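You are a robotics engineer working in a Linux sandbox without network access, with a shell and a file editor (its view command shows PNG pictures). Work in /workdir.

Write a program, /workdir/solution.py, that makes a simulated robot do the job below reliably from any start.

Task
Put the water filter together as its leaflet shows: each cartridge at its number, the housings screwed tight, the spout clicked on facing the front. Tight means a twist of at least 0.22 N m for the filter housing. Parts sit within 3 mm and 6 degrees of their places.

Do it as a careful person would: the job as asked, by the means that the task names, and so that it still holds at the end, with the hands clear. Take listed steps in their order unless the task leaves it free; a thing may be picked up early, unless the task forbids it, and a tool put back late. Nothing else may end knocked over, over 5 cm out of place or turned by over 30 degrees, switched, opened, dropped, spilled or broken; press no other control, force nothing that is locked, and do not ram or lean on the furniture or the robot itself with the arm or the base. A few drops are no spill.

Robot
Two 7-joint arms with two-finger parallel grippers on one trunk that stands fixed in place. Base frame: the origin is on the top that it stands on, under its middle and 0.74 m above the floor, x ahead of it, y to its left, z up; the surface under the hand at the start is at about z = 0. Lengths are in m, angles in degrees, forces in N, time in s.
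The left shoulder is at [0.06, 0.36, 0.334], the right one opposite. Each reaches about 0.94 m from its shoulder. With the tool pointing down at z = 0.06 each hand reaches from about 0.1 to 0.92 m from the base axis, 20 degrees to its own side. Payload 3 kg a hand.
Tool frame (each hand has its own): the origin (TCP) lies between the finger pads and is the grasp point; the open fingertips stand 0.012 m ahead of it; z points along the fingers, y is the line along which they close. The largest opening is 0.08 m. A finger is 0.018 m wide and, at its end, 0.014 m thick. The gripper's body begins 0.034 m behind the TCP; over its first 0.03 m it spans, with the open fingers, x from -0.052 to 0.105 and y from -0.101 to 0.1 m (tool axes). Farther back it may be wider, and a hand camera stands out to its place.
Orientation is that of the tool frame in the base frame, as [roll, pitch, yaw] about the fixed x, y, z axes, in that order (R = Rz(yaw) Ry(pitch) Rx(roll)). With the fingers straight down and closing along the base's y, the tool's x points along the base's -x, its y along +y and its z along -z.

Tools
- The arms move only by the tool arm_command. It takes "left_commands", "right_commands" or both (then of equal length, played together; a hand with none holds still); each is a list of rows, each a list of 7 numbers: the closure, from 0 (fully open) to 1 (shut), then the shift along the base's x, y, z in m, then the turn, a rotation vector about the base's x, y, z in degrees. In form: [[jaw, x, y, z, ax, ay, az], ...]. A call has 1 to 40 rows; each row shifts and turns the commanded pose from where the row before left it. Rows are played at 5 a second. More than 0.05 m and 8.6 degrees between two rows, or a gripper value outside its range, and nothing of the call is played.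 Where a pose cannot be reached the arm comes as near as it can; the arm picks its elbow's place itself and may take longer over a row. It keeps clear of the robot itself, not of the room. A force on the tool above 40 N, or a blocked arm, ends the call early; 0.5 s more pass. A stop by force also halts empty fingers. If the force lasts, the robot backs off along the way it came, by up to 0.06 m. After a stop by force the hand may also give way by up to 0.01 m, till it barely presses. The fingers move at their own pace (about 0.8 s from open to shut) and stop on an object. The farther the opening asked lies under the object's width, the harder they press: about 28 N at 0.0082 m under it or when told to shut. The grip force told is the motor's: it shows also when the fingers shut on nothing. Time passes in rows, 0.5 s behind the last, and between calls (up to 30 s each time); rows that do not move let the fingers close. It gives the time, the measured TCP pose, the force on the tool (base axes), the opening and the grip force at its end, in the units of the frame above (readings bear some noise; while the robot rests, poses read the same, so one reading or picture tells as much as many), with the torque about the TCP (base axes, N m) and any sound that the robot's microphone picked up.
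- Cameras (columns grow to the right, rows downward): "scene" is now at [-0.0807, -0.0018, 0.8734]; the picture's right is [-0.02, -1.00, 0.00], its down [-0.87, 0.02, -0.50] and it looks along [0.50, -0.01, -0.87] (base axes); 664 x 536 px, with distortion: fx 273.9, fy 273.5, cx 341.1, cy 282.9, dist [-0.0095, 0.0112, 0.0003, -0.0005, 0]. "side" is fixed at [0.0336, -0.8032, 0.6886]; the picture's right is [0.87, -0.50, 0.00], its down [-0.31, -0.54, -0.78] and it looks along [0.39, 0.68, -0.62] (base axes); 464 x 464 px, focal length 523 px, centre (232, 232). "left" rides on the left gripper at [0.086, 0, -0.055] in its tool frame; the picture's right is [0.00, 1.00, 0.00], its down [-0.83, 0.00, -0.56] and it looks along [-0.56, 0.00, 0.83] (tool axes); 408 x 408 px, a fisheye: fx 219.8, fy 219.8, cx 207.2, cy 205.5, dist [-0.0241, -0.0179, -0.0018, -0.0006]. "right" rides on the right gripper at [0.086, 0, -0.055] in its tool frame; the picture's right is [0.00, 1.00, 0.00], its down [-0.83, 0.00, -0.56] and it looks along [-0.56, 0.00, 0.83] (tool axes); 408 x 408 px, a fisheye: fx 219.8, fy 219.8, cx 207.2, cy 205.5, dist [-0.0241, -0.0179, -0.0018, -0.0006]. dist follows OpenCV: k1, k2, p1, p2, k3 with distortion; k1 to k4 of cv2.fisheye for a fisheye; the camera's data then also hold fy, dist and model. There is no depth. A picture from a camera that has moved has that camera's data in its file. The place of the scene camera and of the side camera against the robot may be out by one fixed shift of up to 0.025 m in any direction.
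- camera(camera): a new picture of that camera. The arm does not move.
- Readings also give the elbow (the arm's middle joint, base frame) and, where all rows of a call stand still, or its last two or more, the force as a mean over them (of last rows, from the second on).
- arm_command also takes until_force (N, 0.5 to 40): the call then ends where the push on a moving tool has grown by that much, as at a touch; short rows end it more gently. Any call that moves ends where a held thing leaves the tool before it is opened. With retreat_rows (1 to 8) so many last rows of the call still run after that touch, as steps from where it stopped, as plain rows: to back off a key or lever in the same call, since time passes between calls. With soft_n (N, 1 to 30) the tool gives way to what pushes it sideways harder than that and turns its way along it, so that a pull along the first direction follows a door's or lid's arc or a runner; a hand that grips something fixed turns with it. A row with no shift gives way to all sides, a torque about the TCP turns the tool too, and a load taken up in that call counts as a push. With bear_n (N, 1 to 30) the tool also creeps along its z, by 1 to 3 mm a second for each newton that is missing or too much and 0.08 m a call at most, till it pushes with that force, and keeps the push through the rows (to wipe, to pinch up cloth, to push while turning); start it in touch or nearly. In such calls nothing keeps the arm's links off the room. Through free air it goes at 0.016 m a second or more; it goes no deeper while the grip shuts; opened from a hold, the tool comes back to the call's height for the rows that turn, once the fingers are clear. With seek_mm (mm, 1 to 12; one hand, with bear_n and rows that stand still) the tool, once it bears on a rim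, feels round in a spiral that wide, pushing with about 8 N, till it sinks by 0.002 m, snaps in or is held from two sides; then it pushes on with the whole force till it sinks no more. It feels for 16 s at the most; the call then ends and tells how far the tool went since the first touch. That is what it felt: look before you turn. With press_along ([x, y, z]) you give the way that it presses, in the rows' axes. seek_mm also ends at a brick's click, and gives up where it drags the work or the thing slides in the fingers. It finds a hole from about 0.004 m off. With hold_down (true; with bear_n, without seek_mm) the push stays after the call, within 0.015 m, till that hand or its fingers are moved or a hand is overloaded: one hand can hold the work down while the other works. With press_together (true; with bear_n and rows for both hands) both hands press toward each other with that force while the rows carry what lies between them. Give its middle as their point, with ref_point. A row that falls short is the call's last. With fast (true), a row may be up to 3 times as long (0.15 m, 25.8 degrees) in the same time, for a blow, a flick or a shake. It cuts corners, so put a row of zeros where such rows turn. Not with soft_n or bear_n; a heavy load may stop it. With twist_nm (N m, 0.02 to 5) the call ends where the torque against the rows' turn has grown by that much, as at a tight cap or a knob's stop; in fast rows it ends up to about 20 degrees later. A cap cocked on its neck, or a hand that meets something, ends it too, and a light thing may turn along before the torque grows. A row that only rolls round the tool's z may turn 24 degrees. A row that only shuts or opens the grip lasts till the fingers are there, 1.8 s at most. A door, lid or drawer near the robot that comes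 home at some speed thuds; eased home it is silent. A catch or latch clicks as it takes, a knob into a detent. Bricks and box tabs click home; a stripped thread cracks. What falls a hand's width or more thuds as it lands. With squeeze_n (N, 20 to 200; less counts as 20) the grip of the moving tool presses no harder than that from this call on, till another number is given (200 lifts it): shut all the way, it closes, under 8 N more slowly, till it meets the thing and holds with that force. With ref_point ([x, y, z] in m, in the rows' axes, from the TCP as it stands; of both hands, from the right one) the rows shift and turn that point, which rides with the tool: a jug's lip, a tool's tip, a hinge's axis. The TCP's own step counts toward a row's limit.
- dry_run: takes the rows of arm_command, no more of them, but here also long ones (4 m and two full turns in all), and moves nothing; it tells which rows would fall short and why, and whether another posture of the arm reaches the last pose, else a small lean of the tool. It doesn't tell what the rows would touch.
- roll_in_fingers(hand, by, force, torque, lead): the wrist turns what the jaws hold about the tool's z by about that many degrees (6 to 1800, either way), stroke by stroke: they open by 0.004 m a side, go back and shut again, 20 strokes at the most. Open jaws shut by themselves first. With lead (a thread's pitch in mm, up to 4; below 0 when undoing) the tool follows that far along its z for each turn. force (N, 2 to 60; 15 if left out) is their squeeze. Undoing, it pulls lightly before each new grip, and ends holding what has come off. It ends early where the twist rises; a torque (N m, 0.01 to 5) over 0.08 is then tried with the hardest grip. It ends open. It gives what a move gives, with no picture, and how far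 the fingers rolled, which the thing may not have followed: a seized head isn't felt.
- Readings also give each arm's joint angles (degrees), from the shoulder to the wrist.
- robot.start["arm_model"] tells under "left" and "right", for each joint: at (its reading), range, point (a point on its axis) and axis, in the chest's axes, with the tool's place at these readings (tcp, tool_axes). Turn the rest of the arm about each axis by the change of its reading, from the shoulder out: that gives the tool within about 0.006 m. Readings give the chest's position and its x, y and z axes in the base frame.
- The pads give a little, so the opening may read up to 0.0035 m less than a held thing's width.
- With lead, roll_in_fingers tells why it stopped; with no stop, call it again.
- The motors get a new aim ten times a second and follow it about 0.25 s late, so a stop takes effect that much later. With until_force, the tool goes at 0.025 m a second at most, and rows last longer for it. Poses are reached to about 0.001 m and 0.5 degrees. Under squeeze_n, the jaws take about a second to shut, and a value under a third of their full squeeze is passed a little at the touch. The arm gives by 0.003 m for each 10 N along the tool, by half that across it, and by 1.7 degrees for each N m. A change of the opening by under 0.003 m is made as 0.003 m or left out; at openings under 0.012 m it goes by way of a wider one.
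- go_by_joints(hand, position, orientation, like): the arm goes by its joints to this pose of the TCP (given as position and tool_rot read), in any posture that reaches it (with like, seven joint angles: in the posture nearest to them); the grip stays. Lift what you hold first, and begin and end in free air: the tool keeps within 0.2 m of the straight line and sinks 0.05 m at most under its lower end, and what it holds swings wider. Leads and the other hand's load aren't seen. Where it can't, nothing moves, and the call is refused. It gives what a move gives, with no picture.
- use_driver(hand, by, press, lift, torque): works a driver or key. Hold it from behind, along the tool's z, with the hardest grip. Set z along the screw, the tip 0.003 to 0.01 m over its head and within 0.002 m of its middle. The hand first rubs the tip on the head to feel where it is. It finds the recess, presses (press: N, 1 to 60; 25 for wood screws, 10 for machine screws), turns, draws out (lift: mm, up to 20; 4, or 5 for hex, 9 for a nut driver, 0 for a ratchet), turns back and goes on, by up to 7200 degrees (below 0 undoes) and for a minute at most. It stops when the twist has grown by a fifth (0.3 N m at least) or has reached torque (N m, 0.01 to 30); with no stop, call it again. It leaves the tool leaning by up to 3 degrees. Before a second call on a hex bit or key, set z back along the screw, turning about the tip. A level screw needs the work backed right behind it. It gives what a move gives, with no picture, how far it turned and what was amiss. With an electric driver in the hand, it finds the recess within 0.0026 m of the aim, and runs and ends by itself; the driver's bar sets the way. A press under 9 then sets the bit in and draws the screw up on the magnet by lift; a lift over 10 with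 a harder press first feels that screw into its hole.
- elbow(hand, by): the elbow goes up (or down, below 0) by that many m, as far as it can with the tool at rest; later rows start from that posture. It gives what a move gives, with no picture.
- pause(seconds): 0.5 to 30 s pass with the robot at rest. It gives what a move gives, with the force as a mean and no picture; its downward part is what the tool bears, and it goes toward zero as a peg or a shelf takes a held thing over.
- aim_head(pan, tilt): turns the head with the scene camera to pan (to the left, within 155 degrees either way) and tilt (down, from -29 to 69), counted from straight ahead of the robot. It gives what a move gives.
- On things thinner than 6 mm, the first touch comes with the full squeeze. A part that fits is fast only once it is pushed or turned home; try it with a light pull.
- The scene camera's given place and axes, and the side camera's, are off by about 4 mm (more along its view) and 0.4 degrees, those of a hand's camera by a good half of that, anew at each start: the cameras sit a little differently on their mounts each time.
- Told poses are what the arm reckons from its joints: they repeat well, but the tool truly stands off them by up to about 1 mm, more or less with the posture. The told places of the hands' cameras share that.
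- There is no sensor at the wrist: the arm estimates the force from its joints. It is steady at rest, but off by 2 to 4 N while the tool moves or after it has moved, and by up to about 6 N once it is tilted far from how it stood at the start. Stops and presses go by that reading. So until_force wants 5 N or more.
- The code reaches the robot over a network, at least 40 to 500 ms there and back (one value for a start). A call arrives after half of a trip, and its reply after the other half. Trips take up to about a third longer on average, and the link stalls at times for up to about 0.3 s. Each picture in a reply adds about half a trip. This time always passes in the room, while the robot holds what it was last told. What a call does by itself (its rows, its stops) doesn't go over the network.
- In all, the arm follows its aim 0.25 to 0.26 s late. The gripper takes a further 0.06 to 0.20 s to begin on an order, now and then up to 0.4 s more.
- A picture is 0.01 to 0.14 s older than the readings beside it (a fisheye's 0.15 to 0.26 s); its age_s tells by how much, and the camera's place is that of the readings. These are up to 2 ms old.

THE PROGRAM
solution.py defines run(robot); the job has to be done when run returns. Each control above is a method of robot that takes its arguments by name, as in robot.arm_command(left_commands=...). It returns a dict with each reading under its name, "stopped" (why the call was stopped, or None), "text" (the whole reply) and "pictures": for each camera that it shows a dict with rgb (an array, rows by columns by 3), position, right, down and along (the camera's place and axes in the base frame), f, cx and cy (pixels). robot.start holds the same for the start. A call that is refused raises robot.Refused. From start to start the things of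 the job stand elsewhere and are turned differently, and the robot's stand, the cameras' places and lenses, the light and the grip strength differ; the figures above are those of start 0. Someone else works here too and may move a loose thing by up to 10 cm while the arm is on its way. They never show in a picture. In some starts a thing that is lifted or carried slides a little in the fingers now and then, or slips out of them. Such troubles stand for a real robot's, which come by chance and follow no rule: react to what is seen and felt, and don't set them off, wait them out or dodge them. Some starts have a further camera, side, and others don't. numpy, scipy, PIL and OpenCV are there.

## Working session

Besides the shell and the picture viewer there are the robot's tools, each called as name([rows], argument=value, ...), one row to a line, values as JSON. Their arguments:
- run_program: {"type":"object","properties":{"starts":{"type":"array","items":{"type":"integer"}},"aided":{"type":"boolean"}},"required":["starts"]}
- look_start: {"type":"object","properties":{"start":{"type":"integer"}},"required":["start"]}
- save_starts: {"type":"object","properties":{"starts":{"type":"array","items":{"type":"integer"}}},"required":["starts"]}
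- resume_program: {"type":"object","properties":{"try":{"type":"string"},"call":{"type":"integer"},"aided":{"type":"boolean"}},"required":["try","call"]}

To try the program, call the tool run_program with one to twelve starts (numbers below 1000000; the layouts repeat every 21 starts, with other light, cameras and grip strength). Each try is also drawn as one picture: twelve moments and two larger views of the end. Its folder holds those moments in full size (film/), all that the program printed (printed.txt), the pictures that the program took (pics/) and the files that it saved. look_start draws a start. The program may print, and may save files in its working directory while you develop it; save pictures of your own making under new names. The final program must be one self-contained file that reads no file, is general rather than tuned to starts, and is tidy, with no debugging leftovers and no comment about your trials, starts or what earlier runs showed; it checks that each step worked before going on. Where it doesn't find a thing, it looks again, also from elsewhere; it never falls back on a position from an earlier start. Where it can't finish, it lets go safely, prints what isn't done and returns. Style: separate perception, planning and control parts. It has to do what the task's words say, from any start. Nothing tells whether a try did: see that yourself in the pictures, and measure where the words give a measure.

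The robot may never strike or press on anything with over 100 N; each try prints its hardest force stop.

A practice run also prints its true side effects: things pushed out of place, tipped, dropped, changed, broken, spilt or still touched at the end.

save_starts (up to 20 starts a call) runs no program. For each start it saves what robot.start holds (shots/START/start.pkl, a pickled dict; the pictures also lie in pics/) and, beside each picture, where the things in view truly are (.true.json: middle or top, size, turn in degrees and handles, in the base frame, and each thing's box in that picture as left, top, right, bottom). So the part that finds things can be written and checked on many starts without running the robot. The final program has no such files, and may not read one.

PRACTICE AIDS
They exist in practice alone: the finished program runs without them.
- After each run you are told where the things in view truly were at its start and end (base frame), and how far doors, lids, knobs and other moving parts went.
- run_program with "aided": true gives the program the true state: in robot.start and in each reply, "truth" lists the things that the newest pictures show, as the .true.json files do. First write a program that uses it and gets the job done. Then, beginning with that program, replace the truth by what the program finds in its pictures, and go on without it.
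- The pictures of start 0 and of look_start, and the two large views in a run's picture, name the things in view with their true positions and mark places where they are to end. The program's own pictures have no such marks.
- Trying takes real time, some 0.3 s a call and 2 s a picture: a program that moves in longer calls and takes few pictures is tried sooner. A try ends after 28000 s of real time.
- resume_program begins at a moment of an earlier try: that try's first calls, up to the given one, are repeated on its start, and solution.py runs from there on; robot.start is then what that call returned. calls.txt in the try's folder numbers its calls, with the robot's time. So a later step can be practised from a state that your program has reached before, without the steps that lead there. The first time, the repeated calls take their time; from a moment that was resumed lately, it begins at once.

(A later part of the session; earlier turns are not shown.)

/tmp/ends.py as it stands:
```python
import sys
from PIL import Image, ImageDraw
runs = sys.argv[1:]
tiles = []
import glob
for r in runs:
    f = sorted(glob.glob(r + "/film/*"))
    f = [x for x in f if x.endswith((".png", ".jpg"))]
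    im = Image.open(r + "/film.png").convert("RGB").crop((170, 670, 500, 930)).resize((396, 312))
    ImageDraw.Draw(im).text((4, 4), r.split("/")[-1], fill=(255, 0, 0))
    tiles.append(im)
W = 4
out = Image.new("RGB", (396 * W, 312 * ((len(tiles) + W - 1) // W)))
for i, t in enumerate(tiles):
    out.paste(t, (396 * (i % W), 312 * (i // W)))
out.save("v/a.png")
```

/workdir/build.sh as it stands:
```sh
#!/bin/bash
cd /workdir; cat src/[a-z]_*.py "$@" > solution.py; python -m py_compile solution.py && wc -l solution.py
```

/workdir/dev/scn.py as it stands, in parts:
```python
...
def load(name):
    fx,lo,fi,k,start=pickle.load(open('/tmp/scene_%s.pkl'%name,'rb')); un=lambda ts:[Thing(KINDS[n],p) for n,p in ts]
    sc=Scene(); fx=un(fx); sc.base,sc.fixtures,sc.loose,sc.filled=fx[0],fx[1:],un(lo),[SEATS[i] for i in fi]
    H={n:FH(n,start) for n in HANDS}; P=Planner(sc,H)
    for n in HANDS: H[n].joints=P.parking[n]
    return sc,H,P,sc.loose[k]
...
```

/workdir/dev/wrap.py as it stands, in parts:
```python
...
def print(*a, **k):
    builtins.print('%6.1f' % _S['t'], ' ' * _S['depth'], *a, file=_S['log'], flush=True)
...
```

run_program(starts=[110,111,112,113,114,115,116,117,118,119,120], aided=false)

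```text
start 110: the program ran to its end; ended at 1422 s after 801 calls; force stops 1, the hardest at 77 N; side effects: none; picture: runs/062_start110/film.png
truly, at the start (base frame, m): sealing ring middle [0.327, 0.199, 0.021], turned -91.0 degrees; sediment cartridge middle [0.413, 0.285, 0.048], turned -106.0 degrees; end cap middle [0.241, -0.348, 0.007], turned 11.0 degrees; sealing ring middle [0.399, 0.198, 0.021], turned -91.0 degrees; carbon cartridge middle [0.236, 0.307, 0.048], turned 165.0 degrees; end cap middle [0.187, -0.227, 0.007], turned 93.0 degrees; sealing ring middle [0.471, 0.197, 0.021], turned -91.0 degrees; block cartridge middle [0.332, 0.479, 0.048], turned 36.0 degrees; end cap middle [0.218, -0.506, 0.007], turned 27.0 degrees; filter housing middle [0.3, -0.276, 0.052], turned -105.0 degrees; filter housing middle [0.387, -0.263, 0.052], turned -87.0 degrees; filter housing middle [0.518, -0.205, 0.026], turned 15.0 degrees; filter spout middle [0.485, -0.11, 0.031], turned -143.0 degrees; filter leaflet middle [0.641, 0.067, 0.133], turned -91.0 degrees; seal rest middle [0.399, 0.198, 0.009], turned -91.0 degrees; water filter base middle [0.32, -0.043, 0.03], turned -90.0 degrees
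truly, at the end (base frame, m): sealing ring middle [0.321, -0.027, 0.04], turned -55.0 degrees; sediment cartridge middle [0.321, 0.063, 0.086], turned -136.0 degrees; end cap middle [0.321, -0.027, 0.132], turned 86.0 degrees; sealing ring middle [0.32, 0.063, 0.04], turned -68.0 degrees; carbon cartridge middle [0.321, -0.027, 0.086], turned 150.0 degrees; end cap middle [0.319, -0.117, 0.133], turned 56.0 degrees; sealing ring middle [0.32, -0.117, 0.041], turned 97.0 degrees; block cartridge middle [0.319, -0.117, 0.086], turned 146.0 degrees; end cap middle [0.321, 0.063, 0.132], turned 87.0 degrees; filter housing middle [0.321, -0.027, 0.095], turned -154.0 degrees; filter housing middle [0.321, 0.063, 0.095], turned -33.0 degrees; filter housing middle [0.32, -0.117, 0.095], turned 68.0 degrees; filter spout middle [0.296, -0.181, 0.069], turned -90.0 degrees; seal rest middle [0.398, 0.199, 0.009], turned -91.0 degrees
ring 2: the left hand was stopped: stopped in row 6 (left hand): the held thing left the tool; the commanded pose is now the measured one
cartridge 3: the left hand was stopped: stopped in row 5 (left hand): the held thing left the tool; the commanded pose is now the measured one
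housing 3: the right hand was stopped: stopped in row 9 (right hand): the held thing left the tool; the commanded pose is now the measured one
housing 3: the housing is not down and tight
The water filter is put together.

start 111: the program ran to its end; ended at 1225 s after 629 calls; force stops 0; side effects: none; picture: runs/062_start111/film.png
truly, at the start (base frame, m): sealing ring middle [0.348, 0.234, 0.021], turned -85.0 degrees; sediment cartridge middle [0.427, 0.335, 0.048], turned -76.0 degrees; end cap middle [0.498, -0.352, 0.007], turned 72.0 degrees; sealing ring middle [0.42, 0.24, 0.021], turned -85.0 degrees; carbon cartridge middle [0.234, 0.316, 0.048], turned -31.0 degrees; end cap middle [0.635, -0.157, 0.007], turned -26.0 degrees; sealing ring middle [0.491, 0.246, 0.021], turned -85.0 degrees; block cartridge middle [0.348, 0.391, 0.048], turned 83.0 degrees; end cap middle [0.415, -0.38, 0.007], turned -49.0 degrees; filter housing middle [0.232, -0.232, 0.052], turned -115.0 degrees; filter housing middle [0.365, -0.285, 0.052], turned -80.0 degrees; filter housing middle [0.461, -0.211, 0.026], turned 92.0 degrees; filter spout middle [0.467, -0.043, 0.01], turned 158.0 degrees; seal rest middle [0.42, 0.24, 0.009], turned -85.0 degrees; filter leaflet middle [0.649, 0.1, 0.133], turned -92.0 degrees; water filter base middle [0.32, 0.007, 0.03], turned -90.0 degrees
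truly, at the end (base frame, m): sealing ring middle [0.32, -0.069, 0.04], turned -99.0 degrees; sediment cartridge middle [0.32, 0.111, 0.086], turned -102.0 degrees; end cap middle [0.319, 0.111, 0.132], turned 131.0 degrees; sealing ring middle [0.319, 0.112, 0.04], turned -68.0 degrees; carbon cartridge middle [0.32, 0.022, 0.086], turned -44.0 degrees; end cap middle [0.321, -0.069, 0.132], turned 94.0 degrees; sealing ring middle [0.32, 0.021, 0.04], turned -117.0 degrees; block cartridge middle [0.321, -0.069, 0.086], turned 36.0 degrees; end cap middle [0.32, 0.022, 0.132], turned -3.0 degrees; filter housing middle [0.32, 0.021, 0.095], turned -135.0 degrees; filter housing middle [0.32, 0.111, 0.095], turned -10.0 degrees; filter housing middle [0.32, -0.069, 0.095], turned -49.0 degrees; filter spout middle [0.296, -0.131, 0.069], turned -95.0 degrees; seal rest middle [0.419, 0.241, 0.009], turned -85.0 degrees
The water filter is put together.

start 112: the program ran to its end; ended at 1282 s after 677 calls; force stops 1, the hardest at 68 N; side effects: none; picture: runs/062_start112/film.png
truly, at the start (base frame, m): sealing ring middle [0.275, 0.283, 0.021], turned -82.0 degrees; sediment cartridge middle [0.395, 0.422, 0.048], turned -88.0 degrees; end cap middle [0.107, -0.231, 0.007], turned -65.0 degrees; sealing ring middle [0.346, 0.293, 0.021], turned -82.0 degrees; carbon cartridge middle [0.185, 0.289, 0.048], turned -98.0 degrees; end cap middle [0.541, -0.142, 0.007], turned -134.0 degrees; sealing ring middle [0.417, 0.303, 0.021], turned -82.0 degrees; block cartridge middle [0.214, 0.582, 0.048], turned -137.0 degrees; end cap middle [0.193, -0.401, 0.007], turned 121.0 degrees; filter housing middle [0.217, -0.206,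 0.026], turned 134.0 degrees; filter housing middle [0.345, -0.167, 0.052], turned -84.0 degrees; filter housing middle [0.459, -0.161, 0.052], turned -94.0 degrees; filter spout middle [0.427, 0.091, 0.031], turned -167.0 degrees; filter leaflet middle [0.592, 0.185, 0.133], turned -91.0 degrees; water filter base middle [0.27, 0.057, 0.03], turned -90.0 degrees; seal rest middle [0.346, 0.293, 0.009], turned -82.0 degrees
truly, at the end (base frame, m): sealing ring middle [0.272, -0.014, 0.04], turned -39.0 degrees; sediment cartridge middle [0.274, 0.167, 0.086], turned 167.0 degrees; end cap middle [0.271, -0.015, 0.132], turned -131.0 degrees; sealing ring middle [0.274, 0.167, 0.04], turned -69.0 degrees; carbon cartridge middle [0.273, 0.075, 0.086], turned -114.0 degrees; end cap middle [0.274, 0.167, 0.132], turned -88.0 degrees; sealing ring middle [0.273, 0.076, 0.04], turned -97.0 degrees; block cartridge middle [0.271, -0.014, 0.086], turned 163.0 degrees; end cap middle [0.273, 0.076, 0.132], turned 42.0 degrees; filter housing middle [0.272, -0.014, 0.095], turned 7.0 degrees; filter housing middle [0.273, 0.076, 0.095], turned -53.0 degrees; filter housing middle [0.274, 0.166, 0.095], turned -42.0 degrees; filter spout middle [0.246, -0.077, 0.069], turned -91.0 degrees; filter leaflet middle [0.592, 0.185, 0.133], turned -91.0 degrees; seal rest middle [0.346, 0.293, 0.009], turned -82.0 degrees
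cap 3: the left arm cannot make its reach
cap 3: go_by_joints was refused: it found no way there; nothing moved
The water filter is put together.

start 113: the program ran to its end; ended at 1244 s after 633 calls; force stops 0; side effects: none; picture: runs/062_start113/film.png
truly, at the start (base frame, m): sealing ring middle [0.295, 0.202, 0.021], turned -96.0 degrees; sediment cartridge middle [0.295, 0.3, 0.048], turned -93.0 degrees; end cap middle [0.131, -0.156, 0.007], turned -155.0 degrees; sealing ring middle [0.366, 0.194, 0.021], turned -96.0 degrees; carbon cartridge middle [0.178, 0.238, 0.048], turned -86.0 degrees; end cap middle [0.335, -0.478, 0.007], turned 13.0 degrees; sealing ring middle [0.438, 0.186, 0.021], turned -96.0 degrees; block cartridge middle [0.32, 0.466, 0.048], turned -117.0 degrees; end cap middle [0.241, -0.408, 0.007], turned -20.0 degrees; filter housing middle [0.234, -0.308, 0.026], turned -45.0 degrees; filter housing middle [0.336, -0.278, 0.052], turned -89.0 degrees; filter housing middle [0.454, -0.227, 0.052], turned -47.0 degrees; filter spout middle [0.409, -0.097, 0.031], turned 169.0 degrees; filter leaflet middle [0.61, 0.048, 0.133], turned -91.0 degrees; seal rest middle [0.366, 0.194, 0.009], turned -96.0 degrees; water filter base middle [0.27, -0.043, 0.03], turned -90.0 degrees
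truly, at the end (base frame, m): sealing ring middle [0.271, -0.118, 0.04], turned -43.0 degrees; sediment cartridge middle [0.271, 0.062, 0.086], turned -121.0 degrees; end cap middle [0.27, -0.119, 0.132], turned -79.0 degrees; sealing ring middle [0.271, -0.028, 0.04], turned -112.0 degrees; carbon cartridge middle [0.271, -0.028, 0.086], turned -60.0 degrees; end cap middle [0.272, 0.063, 0.132], turned 87.0 degrees; sealing ring middle [0.271, 0.063, 0.04], turned -126.0 degrees; block cartridge middle [0.27, -0.118, 0.086], turned -165.0 degrees; end cap middle [0.27, -0.028, 0.132], turned 45.0 degrees; filter housing middle [0.27, -0.118, 0.095], turned -34.0 degrees; filter housing middle [0.27, -0.028, 0.095], turned -50.0 degrees; filter housing middle [0.271, 0.062, 0.095], turned 6.0 degrees; filter spout middle [0.245, -0.182, 0.069], turned -90.0 degrees; seal rest middle [0.366, 0.193, 0.009], turned -96.0 degrees
cap 3: the cap has moved
cap 3: the cap has moved
The water filter is put together.

start 114: the program ran to its end; ended at 1307 s after 811 calls; force stops 3, the hardest at 50 N; side effects: none; picture: runs/062_start114/film.png
truly, at the start (base frame, m): sealing ring middle [0.368, 0.232, 0.021], turned -89.0 degrees; sediment cartridge middle [0.471, 0.339, 0.048], turned -115.0 degrees; end cap middle [0.285, -0.307, 0.007], turned -173.0 degrees; sealing ring middle [0.44, 0.234, 0.021], turned -89.0 degrees; carbon cartridge middle [0.298, 0.299, 0.048], turned -84.0 degrees; end cap middle [0.175, -0.29, 0.007], turned 140.0 degrees; sealing ring middle [0.512, 0.236, 0.021], turned -89.0 degrees; block cartridge middle [0.306, 0.396, 0.048], turned 128.0 degrees; end cap middle [0.448, -0.44, 0.007], turned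 -54.0 degrees; filter housing middle [0.226, -0.214, 0.052], turned -98.0 degrees; filter housing middle [0.438, -0.265, 0.052], turned -99.0 degrees; filter housing middle [0.558, -0.246, 0.026], turned 124.0 degrees; filter spout middle [0.518, 0.024, 0.031], turned -170.0 degrees; seal rest middle [0.44, 0.234, 0.009], turned -89.0 degrees; water filter base middle [0.37, 0.007, 0.03], turned -90.0 degrees; filter leaflet middle [0.69, 0.113, 0.133], turned -89.0 degrees
truly, at the end (base frame, m): sealing ring middle [0.39, -0.064, 0.04], turned -107.0 degrees; sediment cartridge middle [0.382, 0.115, 0.086], turned -141.0 degrees; end cap middle [0.386, 0.026, 0.132], turned -150.0 degrees; sealing ring middle [0.387, 0.025, 0.04], turned -115.0 degrees; carbon cartridge middle [0.386, 0.025, 0.086], turned -60.0 degrees; end cap middle [0.391, -0.064, 0.132], turned 120.0 degrees; sealing ring middle [0.381, 0.115, 0.041], turned -113.0 degrees; block cartridge middle [0.391, -0.065, 0.086], turned 146.0 degrees; end cap middle [0.383, 0.116, 0.133], turned 41.0 degrees; filter housing middle [0.386, 0.025, 0.095], turned 137.0 degrees; filter housing middle [0.381, 0.115, 0.095], turned -43.0 degrees; filter housing middle [0.391, -0.065, 0.095], turned 85.0 degrees; filter spout middle [0.37, -0.129, 0.069], turned -89.0 degrees; seal rest middle [0.441, 0.234, 0.009], turned -88.0 degrees
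housing 2: the base is not where it was
housing 2: the housing is not down and tight
housing 3: the housing is not down and tight
The water filter is put together.

start 115: the program ran to its end; ended at 1125 s after 660 calls; force stops 0; side effects: none; picture: runs/062_start115/film.png
truly, at the start (base frame, m): sealing ring middle [0.313, 0.28, 0.021], turned -89.0 degrees; sediment cartridge middle [0.337, 0.412, 0.048], turned -169.0 degrees; end cap middle [0.382, -0.349, 0.007], turned -81.0 degrees; sealing ring middle [0.385, 0.28, 0.021], turned -89.0 degrees; carbon cartridge middle [0.215, 0.278, 0.048], turned 29.0 degrees; end cap middle [0.18, -0.111, 0.007], turned 151.0 degrees; sealing ring middle [0.457, 0.281, 0.021], turned -89.0 degrees; block cartridge middle [0.343, 0.533, 0.048], turned 118.0 degrees; end cap middle [0.547, -0.28, 0.007], turned 50.0 degrees; filter housing middle [0.273, -0.163, 0.052], turned -81.0 degrees; filter housing middle [0.383, -0.194, 0.026], turned -112.0 degrees; filter housing middle [0.468, -0.06, 0.052], turned -59.0 degrees; filter spout middle [0.451, 0.044, 0.031], turned -147.0 degrees; filter leaflet middle [0.655, 0.107, 0.133], turned -93.0 degrees; seal rest middle [0.385, 0.28, 0.009], turned -89.0 degrees
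truly, at the end (base frame, m): sealing ring middle [0.319, -0.018, 0.04], turned -61.0 degrees; sediment cartridge middle [0.319, 0.162, 0.086], turned 162.0 degrees; end cap middle [0.32, 0.072, 0.132], turned -19.0 degrees; sealing ring middle [0.32, 0.072, 0.04], turned -104.0 degrees; carbon cartridge middle [0.32, 0.072, 0.086], turned 45.0 degrees; sealing ring middle [0.32, 0.162, 0.04], turned -137.0 degrees; block cartridge middle [0.32, -0.018, 0.086], turned 30.0 degrees; end cap middle [0.319, 0.162, 0.132], turned 111.0 degrees; filter housing middle [0.319, 0.072, 0.095], turned -58.0 degrees; filter housing middle [0.319, -0.018, 0.095], turned -53.0 degrees; filter housing middle [0.319, 0.162, 0.095], turned -34.0 degrees; filter spout middle [0.295, -0.082, 0.069], turned -90.0 degrees; seal rest middle [0.385, 0.28, 0.009], turned -89.0 degrees
The water filter is put together.

start 116: the program ran to its end; ended at 1639 s after 819 calls; force stops 0; side effects: none; picture: runs/062_start116/film.png
truly, at the start (base frame, m): sealing ring middle [0.35, 0.232, 0.021], turned -82.0 degrees; sediment cartridge middle [0.465, 0.364, 0.048], turned -96.0 degrees; end cap middle [0.35, -0.35, 0.007], turned -36.0 degrees; sealing ring middle [0.422, 0.242, 0.021], turned -82.0 degrees; carbon cartridge middle [0.35, 0.391, 0.048], turned 123.0 degrees; end cap middle [0.259, -0.07, 0.007], turned 150.0 degrees; sealing ring middle [0.493, 0.252, 0.021], turned -82.0 degrees; block cartridge middle [0.384, 0.492, 0.048], turned 58.0 degrees; end cap middle [0.115, -0.242, 0.007], turned -143.0 degrees; filter housing middle [0.354, -0.225, 0.052], turned -120.0 degrees; filter housing middle [0.492, -0.257, 0.052], turned -72.0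 degrees; filter housing middle [0.562, -0.164, 0.026], turned -177.0 degrees; filter spout middle [0.479, -0.016, 0.031], turned -158.0 degrees; seal rest middle [0.422, 0.242, 0.009], turned -82.0 degrees; filter leaflet middle [0.687, 0.154, 0.133], turned -90.0 degrees; water filter base middle [0.37, 0.007, 0.03], turned -90.0 degrees
truly, at the end (base frame, m): sealing ring middle [0.37, -0.065, 0.04], turned 39.0 degrees; sediment cartridge middle [0.371, 0.114, 0.086], turned -30.0 degrees; end cap middle [0.371, 0.025, 0.132], turned 38.0 degrees; sealing ring middle [0.37, 0.025, 0.041], turned -113.0 degrees; carbon cartridge middle [0.371, 0.025, 0.086], turned 77.0 degrees; end cap middle [0.371, 0.115, 0.132], turned 136.0 degrees; sealing ring middle [0.371, 0.113, 0.04], turned -116.0 degrees; block cartridge middle [0.37, -0.066, 0.086], turned -47.0 degrees; end cap middle [0.37, -0.066, 0.132], turned 159.0 degrees; filter housing middle [0.37, 0.024, 0.095], turned -71.0 degrees; filter housing middle [0.371, 0.114, 0.095], turned -47.0 degrees; filter housing middle [0.37, -0.066, 0.095], turned -39.0 degrees; filter spout middle [0.346, -0.131, 0.069], turned -87.0 degrees; seal rest middle [0.421, 0.242, 0.009], turned -82.0 degrees; filter leaflet middle [0.687, 0.154, 0.133], turned -90.0 degrees
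ring 3: the left hand was stopped: stopped in row 6 (left hand): the held thing left the tool; the commanded pose is now the measured one
ring 3: the fingers missed the ring
cartridge 1: the left hand was stopped: stopped in row 10 (left hand): the held thing left the tool; the commanded pose is now the measured one
cartridge 3: the left hand was stopped: stopped in row 4 (left hand): the held thing left the tool; the commanded pose is now the measured one
housing 1: the housing has moved
housing 2: the right hand was stopped: stopped in row 4 (right hand): the held thing left the tool; the commanded pose is now the measured one
spout: the right hand was stopped: stopped in row 7 (right hand): the held thing left the tool; the commanded pose is now the measured one
The water filter is put together.

start 117: the program ran to its end; ended at 1342 s after 700 calls; force stops 0; side effects: none; picture: runs/062_start117/film.png
truly, at the start (base frame, m): sealing ring middle [0.324, 0.239, 0.021], turned -90.0 degrees; sediment cartridge middle [0.343, 0.408, 0.048], turned -102.0 degrees; end cap middle [0.266, -0.332, 0.007], turned 17.0 degrees; sealing ring middle [0.396, 0.239, 0.021], turned -90.0 degrees; carbon cartridge middle [0.244, 0.23, 0.048], turned -136.0 degrees; end cap middle [0.17, -0.169, 0.007], turned -57.0 degrees; sealing ring middle [0.468, 0.239, 0.021], turned -90.0 degrees; block cartridge middle [0.27, 0.33, 0.048], turned -101.0 degrees; end cap middle [0.434, -0.373, 0.007], turned 133.0 degrees; filter housing middle [0.303, -0.214, 0.026], turned -20.0 degrees; filter housing middle [0.405, -0.241, 0.052], turned -89.0 degrees; filter housing middle [0.524, -0.211, 0.052], turned -74.0 degrees; filter spout middle [0.445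, -0.072, 0.01], turned 1.0 degrees; filter leaflet middle [0.617, 0.098, 0.133], turned -90.0 degrees; seal rest middle [0.396, 0.239, 0.009], turned -90.0 degrees; water filter base middle [0.32, 0.007, 0.03], turned -90.0 degrees
truly, at the end (base frame, m): sealing ring middle [0.32, -0.068, 0.04], turned -138.0 degrees; sediment cartridge middle [0.32, 0.112, 0.086], turned -148.0 degrees; end cap middle [0.32, 0.023, 0.132], turned 48.0 degrees; sealing ring middle [0.319, 0.112, 0.04], turned -108.0 degrees; carbon cartridge middle [0.319, 0.023, 0.086], turned -138.0 degrees; end cap middle [0.319, -0.068, 0.132], turned -57.0 degrees; sealing ring middle [0.319, 0.022, 0.04], turned -138.0 degrees; block cartridge middle [0.319, -0.068, 0.086], turned -86.0 degrees; end cap middle [0.32, 0.112, 0.132], turned -166.0 degrees; filter housing middle [0.319, -0.068, 0.095], turned -51.0 degrees; filter housing middle [0.319, 0.022, 0.095], turned -36.0 degrees; filter housing middle [0.319, 0.112, 0.095], turned -20.0 degrees; filter spout middle [0.295, -0.132, 0.069], turned -90.0 degrees; seal rest middle [0.397, 0.241, 0.009], turned -90.0 degrees
housing 1: the housing has moved
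spout: the right hand was stopped: stopped in row 6 (right hand): the held thing left the tool; the commanded pose is now the measured one
spout: the right arm cannot make its reach
spout: the right hand was stopped: stopped in row 11 (right hand): the held thing left the tool; the commanded pose is now the measured one
The water filter is put together.

start 118: the program ran to its end; ended at 1206 s after 695 calls; force stops 0; side effects: none; picture: runs/062_start118/film.png
truly, at the start (base frame, m): sealing ring middle [0.28, 0.252, 0.021], turned -91.0 degrees; sediment cartridge middle [0.285, 0.328, 0.048], turned -110.0 degrees; end cap middle [0.152, -0.161, 0.007], turned -179.0 degrees; sealing ring middle [0.352, 0.252, 0.021], turned -91.0 degrees; carbon cartridge middle [0.195, 0.262, 0.048], turned -82.0 degrees; end cap middle [0.164, -0.258, 0.007], turned 172.0 degrees; sealing ring middle [0.424, 0.251, 0.021], turned -91.0 degrees; block cartridge middle [0.227, 0.494, 0.048], turned -57.0 degrees; end cap middle [0.317, -0.374, 0.007], turned 176.0 degrees; filter housing middle [0.244, -0.233, 0.052], turned -74.0 degrees; filter housing middle [0.33, -0.24, 0.052], turned -84.0 degrees; filter housing middle [0.478, -0.17, 0.052], turned -38.0 degrees; filter spout middle [0.394, -0.061, 0.031], turned -155.0 degrees; filter leaflet middle [0.596, 0.13, 0.133], turned -86.0 degrees; seal rest middle [0.352, 0.252, 0.009], turned -91.0 degrees; water filter base middle [0.27, 0.007, 0.03], turned -90.0 degrees
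truly, at the end (base frame, m): sealing ring middle [0.269, -0.068, 0.04], turned -60.0 degrees; sediment cartridge middle [0.268, 0.112, 0.086], turned -141.0 degrees; end cap middle [0.268, 0.023, 0.132], turned 134.0 degrees; sealing ring middle [0.268, 0.112, 0.04], turned -108.0 degrees; carbon cartridge middle [0.268, 0.022, 0.086], turned -92.0 degrees; end cap middle [0.27, -0.067, 0.132], turned 147.0 degrees; sealing ring middle [0.269, 0.023, 0.04], turned -101.0 degrees; block cartridge middle [0.269, -0.068, 0.086], turned -85.0 degrees; end cap middle [0.268, 0.112, 0.132], turned -125.0 degrees; filter housing middle [0.269, 0.022, 0.095], turned -20.0 degrees; filter housing middle [0.269, -0.068, 0.095], turned -25.0 degrees; filter housing middle [0.268, 0.112, 0.095], turned 15.0 degrees; filter spout middle [0.245, -0.131, 0.069], turned -90.0 degrees; seal rest middle [0.352, 0.252, 0.009], turned -91.0 degrees; filter leaflet middle [0.596, 0.13, 0.133], turned -86.0 degrees
housing 3: the housing has moved
The water filter is put together.

start 119: the program ran to its end; ended at 1192 s after 609 calls; force stops 0; side effects: none; picture: runs/062_start119/film.png
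truly, at the start (base frame, m): sealing ring middle [0.374, 0.275, 0.021], turned -90.0 degrees; sediment cartridge middle [0.502, 0.405, 0.048], turned -76.0 degrees; end cap middle [0.523, -0.281, 0.007], turned 76.0 degrees; sealing ring middle [0.446, 0.275, 0.021], turned -90.0 degrees; carbon cartridge middle [0.293, 0.273, 0.048], turned -89.0 degrees; end cap middle [0.224, -0.238, 0.007], turned -123.0 degrees; sealing ring middle [0.518, 0.275, 0.021], turned -90.0 degrees; block cartridge middle [0.421, 0.372, 0.048], turned 179.0 degrees; end cap middle [0.621, -0.109, 0.007], turned 109.0 degrees; filter housing middle [0.343, -0.19, 0.026], turned 172.0 degrees; filter housing middle [0.454, -0.195, 0.052], turned -76.0 degrees; filter housing middle [0.534, -0.164, 0.052], turned -88.0 degrees; filter spout middle [0.485, -0.002, 0.031], turned -149.0 degrees; seal rest middle [0.446, 0.275, 0.009], turned -90.0 degrees; filter leaflet middle [0.668, 0.202, 0.133], turned -90.0 degrees; water filter base middle [0.37, 0.057, 0.03], turned -90.0 degrees
truly, at the end (base frame, m): sealing ring middle [0.37, 0.073, 0.04], turned -47.0 degrees; sediment cartridge middle [0.369, 0.162, 0.086], turned -51.0 degrees; end cap middle [0.37, 0.162, 0.133], turned 124.0 degrees; sealing ring middle [0.369, 0.162, 0.04], turned -120.0 degrees; carbon cartridge middle [0.37, 0.072, 0.086], turned -103.0 degrees; end cap middle [0.37, -0.018, 0.132], turned -167.0 degrees; sealing ring middle [0.371, -0.018, 0.04], turned 180.0 degrees; block cartridge middle [0.37, -0.019, 0.086], turned 121.0 degrees; end cap middle [0.369, 0.071, 0.132], turned 154.0 degrees; filter housing middle [0.37, -0.018, 0.095], turned -37.0 degrees; filter housing middle [0.37,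 0.072, 0.095], turned -36.0 degrees; filter housing middle [0.369, 0.162, 0.095], turned -32.0 degrees; filter spout middle [0.346, -0.082, 0.069], turned -90.0 degrees; seal rest middle [0.446, 0.275, 0.009], turned -90.0 degrees; filter leaflet middle [0.668, 0.202, 0.133], turned -90.0 degrees
The water filter is put together.

start 120: the program ran to its end; ended at 2201 s after 918 calls; force stops 0; side effects: none; picture: runs/062_start120/film.png
truly, at the start (base frame, m): sealing ring middle [0.224, 0.24, 0.021], turned -95.0 degrees; sediment cartridge middle [0.377, 0.311, 0.048], turned -87.0 degrees; end cap middle [0.161, -0.266, 0.007], turned -66.0 degrees; sealing ring middle [0.295, 0.234, 0.021], turned -95.0 degrees; carbon cartridge middle [0.286, 0.328, 0.048], turned -31.0 degrees; end cap middle [0.428, -0.343, 0.007], turned 153.0 degrees; sealing ring middle [0.367, 0.229, 0.021], turned -95.0 degrees; block cartridge middle [0.186, 0.475, 0.048], turned 84.0 degrees; end cap middle [0.314, -0.4, 0.007], turned -112.0 degrees; filter housing middle [0.235, -0.254, 0.052], turned -93.0 degrees; filter housing middle [0.327, -0.25, 0.026], turned -147.0 degrees; filter housing middle [0.397, -0.106, 0.026], turned 72.0 degrees; filter spout middle [0.385, 0.034, 0.031], turned 174.0 degrees; filter leaflet middle [0.571, 0.165, 0.133], turned -93.0 degrees; seal rest middle [0.295, 0.234, 0.009], turned -95.0 degrees
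truly, at the end (base frame, m): sealing ring middle [0.268, -0.067, 0.04], turned -46.0 degrees; sediment cartridge middle [0.273, 0.113, 0.086], turned -89.0 degrees; sealing ring middle [0.27, 0.023, 0.04], turned -50.0 degrees; carbon cartridge middle [0.271, 0.024, 0.086], turned -58.0 degrees; end cap middle [0.273, 0.113, 0.132], turned -133.0 degrees; sealing ring middle [0.273, 0.113, 0.04], turned -82.0 degrees; block cartridge middle [0.269, -0.067, 0.086], turned -22.0 degrees; end cap middle [0.272, 0.024, 0.132], turned -39.0 degrees; filter housing middle [0.272, 0.113, 0.095], turned -177.0 degrees; filter housing middle [0.269, -0.067, 0.095], turned -40.0 degrees; filter housing middle [0.271, 0.023, 0.095], turned -41.0 degrees; filter spout middle [0.541, -0.032, 0.012], turned -160.0 degrees; filter leaflet middle [0.571, 0.166, 0.133], turned -93.0 degrees; seal rest middle [0.295, 0.234, 0.009], turned -94.0 degrees
housing 1: the housing is not down and tight
spout: the left arm was stopped: stopped (left hand): the held thing left the tool; the commanded pose is now the measured one
spout: no spout is within reach
spout: no spout is within reach
spout: no spout is within reach
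spout: no spout is within reach
spout: no spout is within reach
spout: no spout is within reach
spout: no spout is within reach
spout: no spout is within reach
spout: no spout is within reach
spout: no spout is within reach
spout: no spout is within reach
spout: no spout is within reach
spout: no spout is within reach
spout: no spout is within reach
spout: no spout is within reach
Stopped: Setback('spout could not be fitted')
Not done: spout
```

```bash
cd /workdir; cmp solution.py runs/062_start120/solution.py && echo "final in place"; python /tmp/ends.py runs/062_start1*; for s in 110 112 114; do echo "== $s"; awk '{print $4}' runs/062_start$s/calls.txt | sort | uniq -c | tr '\n' ' '; echo; grep -i -E "stop|force| N" runs/062_start$s/calls.txt | head -5; done; head -3 runs/062_start110/calls.txt; ls runs/062_start110 runs/062_start110/pics | head -14
```

```text
final in place
== 110
    526 arm_command     118 camera      47 dry_run     110 go_by_joints 
== 112
    435 arm_command      98 camera      47 dry_run      94 go_by_joints 
== 114
    564 arm_command     110 camera      54 dry_run      83 go_by_joints 
1 1.0 s arm_command
2 2.0 s arm_command
3 3.3 s go_by_joints
runs/062_start110:
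calls.txt
film
film.png
pics
printed.txt
solution.py

runs/062_start110/pics:
000_left.json
000_left.png
000_right.json
000_right.png
000_scene.json
```

View /workdir/v/a.png

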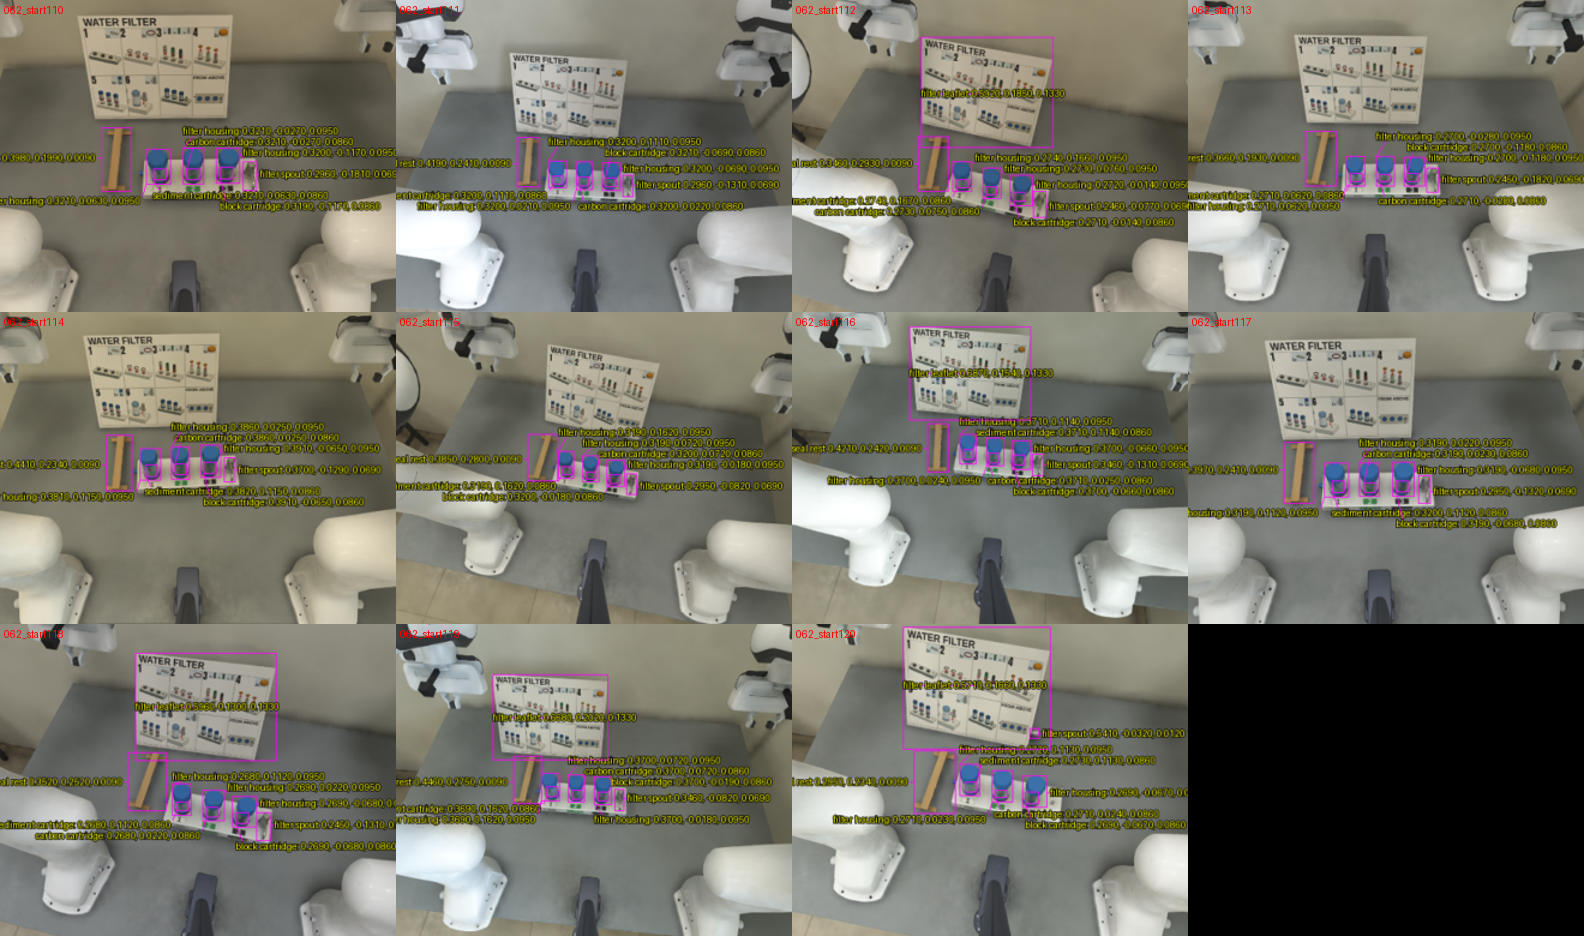

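```bash
cd /workdir; python - <<'E'
from PIL import Image, ImageDraw
import glob, json, numpy as np
def pics(s): return sorted(f for f in glob.glob(f"runs/062_start{s}/pics/*.png") if "left" in f or "right" in f)
def near(s, p, lo=0, hi=9999, n=3):
    out = []
    for f in pics(s):
        k = int(f.split("/")[-1].split("_")[0])
        if not lo <= k <= hi: continue
        j = json.load(open(f[:-3] + "json")); d = np.array(p) - j["position"]
        c = d @ j["along"] / np.linalg.norm(d)
        if c > 0.75: out.append((np.linalg.norm(d), f))
    return [f for _, f in sorted(out)[:n]]
sel = near(120, (0.541, -0.032, 0.012), 700, n=4)
sel += near(115, (0.32, -0.018, 0.132), 470, 600, n=2) + near(120, (0.269, -0.067, 0.132), 520, 760, n=2)
out = Image.new("RGB", (408*4, 408*2))
for i, f in enumerate(sel):
    im = Image.open(f).convert("RGB"); ImageDraw.Draw(im).text((4,4), f[9:], fill=(255,0,0)); out.paste(im, (408*(i%4), 408*(i//4)))
out.save("v/a.png"); print(sel)
E
grep -n "LEAFLET" src/b_things.py; grep -n -A8 "^LEAFLET" src/b_things.py
```

```text
['runs/062_start120/pics/746_left.png', 'runs/062_start120/pics/755_left.png', 'runs/062_start120/pics/791_right.png', 'runs/062_start120/pics/809_right.png', 'runs/062_start115/pics/523_left.png', 'runs/062_start115/pics/588_right.png', 'runs/062_start120/pics/541_left.png', 'runs/062_start120/pics/668_right.png']
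116:LEAFLET_AXES = turn(Y, 27)[:3, :3]
143:        return grid((0,), across, 0) + up * LEAFLET_AXES[:, 2]
145:    solids = [Block((0, -0.21, 0), (0.012, 0.21, 0.297), LEAFLET_AXES), Block((0.12, -0.21, 0), (0.195, 0.21, 0.25))]
215:BASE, LEAFLET, REST, RING, CAP, HOUSING, SPOUT = (
116:LEAFLET_AXES = turn(Y, 27)[:3, :3]
117-SPOUT_TUBE = np.array([(-0.011, 0, 0.051), (-0.03, 0, 0.055), (-0.043, 0, 0.058), (-0.054, 0, 0.055),
118-                       (-0.058, 0, 0.049), (-0.06, 0, 0.04)])
119-
120-
121-def base_kind():
122-    """Its origin lies under the middle neck; the labels face -x."""
123-    raised = [Drum(NECK_RADIUS, DECK, NECK_TOP, at, bore=0.0175) for at in NECKS]
124-    raised += [Drum(0.005, DECK, PEG_TOP, at) for at in NECKS] + [Drum(0.005, DECK, NIPPLE_TOP, NIPPLE)]
```

View /workdir/v/a.png

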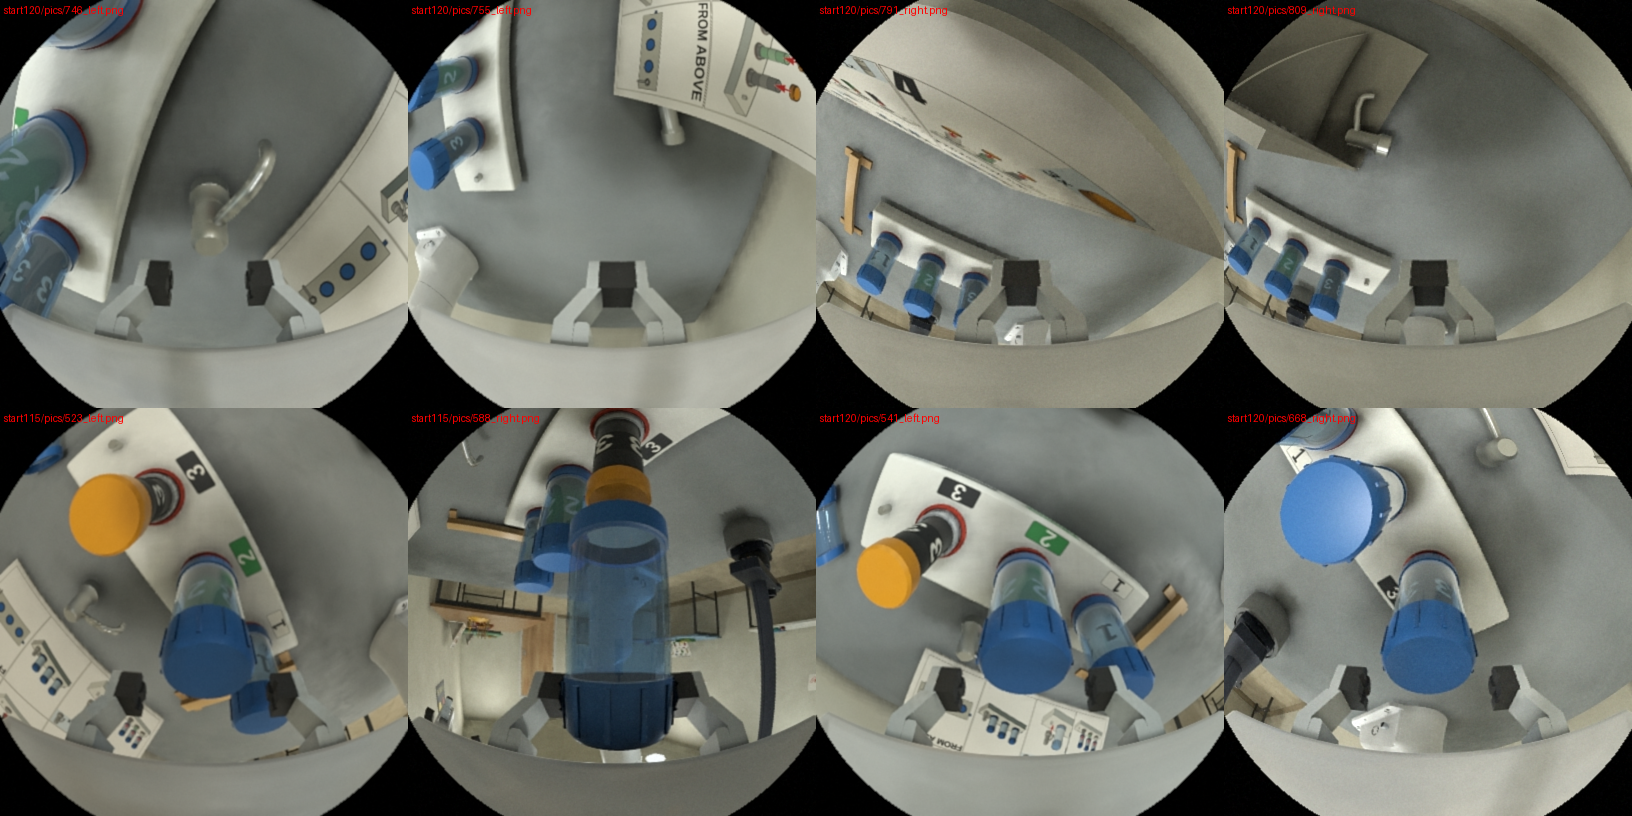

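```bash
cd /workdir; cp -r src /tmp/src_final_a; ./build.sh dev/wrap.py
```

```text
2545 solution.py
```

run_program(starts=[110,112,114], aided=true)

```text
start 110: the program ran to its end; ended at 1239 s after 676 calls; force stops 0; side effects: none; picture: runs/063_start110/film.png
truly, at the start (base frame, m): sealing ring middle [0.327, 0.199, 0.021], turned -91.0 degrees; sediment cartridge middle [0.413, 0.285, 0.048], turned -106.0 degrees; end cap middle [0.241, -0.348, 0.007], turned 11.0 degrees; sealing ring middle [0.399, 0.198, 0.021], turned -91.0 degrees; carbon cartridge middle [0.236, 0.307, 0.048], turned 165.0 degrees; end cap middle [0.187, -0.227, 0.007], turned 93.0 degrees; sealing ring middle [0.471, 0.197, 0.021], turned -91.0 degrees; block cartridge middle [0.332, 0.479, 0.048], turned 36.0 degrees; end cap middle [0.218, -0.506, 0.007], turned 27.0 degrees; filter housing middle [0.3, -0.276, 0.052], turned -105.0 degrees; filter housing middle [0.387, -0.263, 0.052], turned -87.0 degrees; filter housing middle [0.518, -0.205, 0.026], turned 15.0 degrees; filter spout middle [0.485, -0.11, 0.031], turned -143.0 degrees; filter leaflet middle [0.641, 0.067, 0.133], turned -91.0 degrees; seal rest middle [0.399, 0.198, 0.009], turned -91.0 degrees; water filter base middle [0.32, -0.043, 0.03], turned -90.0 degrees
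truly, at the end (base frame, m): sealing ring middle [0.318, -0.118, 0.04], turned -75.0 degrees; sediment cartridge middle [0.319, 0.062, 0.086], turned -147.0 degrees; end cap middle [0.318, -0.027, 0.132], turned 77.0 degrees; sealing ring middle [0.318, 0.062, 0.04], turned -70.0 degrees; carbon cartridge middle [0.318, -0.028, 0.086], turned 150.0 degrees; end cap middle [0.318, -0.117, 0.132], turned 76.0 degrees; sealing ring middle [0.318, -0.028, 0.041], turned -114.0 degrees; block cartridge middle [0.318, -0.118, 0.086], turned -113.0 degrees; end cap middle [0.319, 0.063, 0.133], turned 91.0 degrees; filter housing middle [0.318, -0.028, 0.095], turned -155.0 degrees; filter housing middle [0.319, 0.062, 0.095], turned 13.0 degrees; filter housing middle [0.318, -0.118, 0.095], turned -56.0 degrees; filter spout middle [0.293, -0.182, 0.069], turned -90.0 degrees; seal rest middle [0.399, 0.199, 0.009], turned -91.0 degrees

start 112: the program ran to its end; ended at 1393 s after 709 calls; force stops 0; side effects: none; picture: runs/063_start112/film.png
truly, at the start (base frame, m): sealing ring middle [0.275, 0.283, 0.021], turned -82.0 degrees; sediment cartridge middle [0.395, 0.422, 0.048], turned -88.0 degrees; end cap middle [0.107, -0.231, 0.007], turned -65.0 degrees; sealing ring middle [0.346, 0.293, 0.021], turned -82.0 degrees; carbon cartridge middle [0.185, 0.289, 0.048], turned -98.0 degrees; end cap middle [0.541, -0.142, 0.007], turned -134.0 degrees; sealing ring middle [0.417, 0.303, 0.021], turned -82.0 degrees; block cartridge middle [0.214, 0.582, 0.048], turned -137.0 degrees; end cap middle [0.193, -0.401, 0.007], turned 121.0 degrees; filter housing middle [0.217, -0.206, 0.026], turned 134.0 degrees; filter housing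 middle [0.345, -0.167, 0.052], turned -84.0 degrees; filter housing middle [0.459, -0.161, 0.052], turned -94.0 degrees; filter spout middle [0.427, 0.091, 0.031], turned -167.0 degrees; filter leaflet middle [0.592, 0.185, 0.133], turned -91.0 degrees; water filter base middle [0.27, 0.057, 0.03], turned -90.0 degrees; seal rest middle [0.346, 0.293, 0.009], turned -82.0 degrees
truly, at the end (base frame, m): sealing ring middle [0.267, -0.017, 0.04], turned -21.0 degrees; sediment cartridge middle [0.268, 0.162, 0.086], turned 167.0 degrees; end cap middle [0.267, -0.018, 0.132], turned -135.0 degrees; sealing ring middle [0.268, 0.163, 0.04], turned -91.0 degrees; carbon cartridge middle [0.267, 0.072, 0.086], turned -179.0 degrees; end cap middle [0.268, 0.162, 0.132], turned -118.0 degrees; sealing ring middle [0.267, 0.073, 0.04], turned -95.0 degrees; block cartridge middle [0.267, -0.018, 0.086], turned 162.0 degrees; end cap middle [0.266, 0.072, 0.132], turned 40.0 degrees; filter housing middle [0.267, -0.018, 0.095], turned -40.0 degrees; filter housing middle [0.267, 0.072, 0.095], turned -61.0 degrees; filter housing middle [0.268, 0.162, 0.095], turned -40.0 degrees; filter spout middle [0.243, -0.081, 0.069], turned -91.0 degrees; filter leaflet middle [0.592, 0.185, 0.133], turned -91.0 degrees; seal rest middle [0.346, 0.292, 0.009], turned -81.0 degrees

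start 114: the program ran to its end; ended at 1047 s after 640 calls; force stops 0; side effects: none; picture: runs/063_start114/film.png
truly, at the start (base frame, m): sealing ring middle [0.368, 0.232, 0.021], turned -89.0 degrees; sediment cartridge middle [0.471, 0.339, 0.048], turned -115.0 degrees; end cap middle [0.285, -0.307, 0.007], turned -173.0 degrees; sealing ring middle [0.44, 0.234, 0.021], turned -89.0 degrees; carbon cartridge middle [0.298, 0.299, 0.048], turned -84.0 degrees; end cap middle [0.175, -0.29, 0.007], turned 140.0 degrees; sealing ring middle [0.512, 0.236, 0.021], turned -89.0 degrees; block cartridge middle [0.306, 0.396, 0.048], turned 128.0 degrees; end cap middle [0.448, -0.44, 0.007], turned -54.0 degrees; filter housing middle [0.226, -0.214, 0.052], turned -98.0 degrees; filter housing middle [0.438, -0.265, 0.052], turned -99.0 degrees; filter housing middle [0.558, -0.246, 0.026], turned 124.0 degrees; filter spout middle [0.518, 0.024, 0.031], turned -170.0 degrees; seal rest middle [0.44, 0.234, 0.009], turned -89.0 degrees; water filter base middle [0.37, 0.007, 0.03], turned -90.0 degrees; filter leaflet middle [0.69, 0.113, 0.133], turned -89.0 degrees
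truly, at the end (base frame, m): sealing ring middle [0.37, -0.067, 0.04], turned -98.0 degrees; sediment cartridge middle [0.37, 0.114, 0.086], turned -144.0 degrees; end cap middle [0.37, 0.023, 0.132], turned -158.0 degrees; sealing ring middle [0.37, 0.023, 0.04], turned -119.0 degrees; carbon cartridge middle [0.37, 0.023, 0.086], turned -88.0 degrees; end cap middle [0.371, -0.068, 0.132], turned 126.0 degrees; sealing ring middle [0.37, 0.112, 0.041], turned -92.0 degrees; block cartridge middle [0.37, -0.067, 0.086], turned 142.0 degrees; end cap middle [0.371, 0.113, 0.132], turned 25.0 degrees; filter housing middle [0.37, 0.023, 0.095], turned -150.0 degrees; filter housing middle [0.369, 0.113, 0.095], turned -47.0 degrees; filter housing middle [0.37, -0.067, 0.095], turned -51.0 degrees; filter spout middle [0.346, -0.13, 0.069], turned -92.0 degrees; seal rest middle [0.439, 0.234, 0.009], turned -88.0 degrees
```

```bash
cd /workdir; ./build.sh; cmp solution.py /tmp/final_a.py && echo "final restored"; ls runs | tail -3; cat dev/stops.sh; dev/stops.sh $(ls -d runs/* | tail -3) | cut -c1-260 | head -40
```

```text
2454 solution.py
final restored
063_start110
063_start112
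063_start114
#!/bin/bash
# force stops with the calls before them
for r in "$@"; do echo "== $r"; grep -B${B:-2} "passed its limit" $r/log.txt | sed -E "s/ +/ /g; s/STOP stopped( in row)?/STOP/; s/\(right hand\): |\(left hand\): //; s/the force on the tool passed its limit at//; s/\(the readings.*//; s/\[ /[/g; s/ \]/]/g; s/'//g; s/(-?0\. )+0\.\]/0]/" | cut -c1-${W:-170}; done
== runs/063_start110
== runs/063_start112
== runs/063_start114
```

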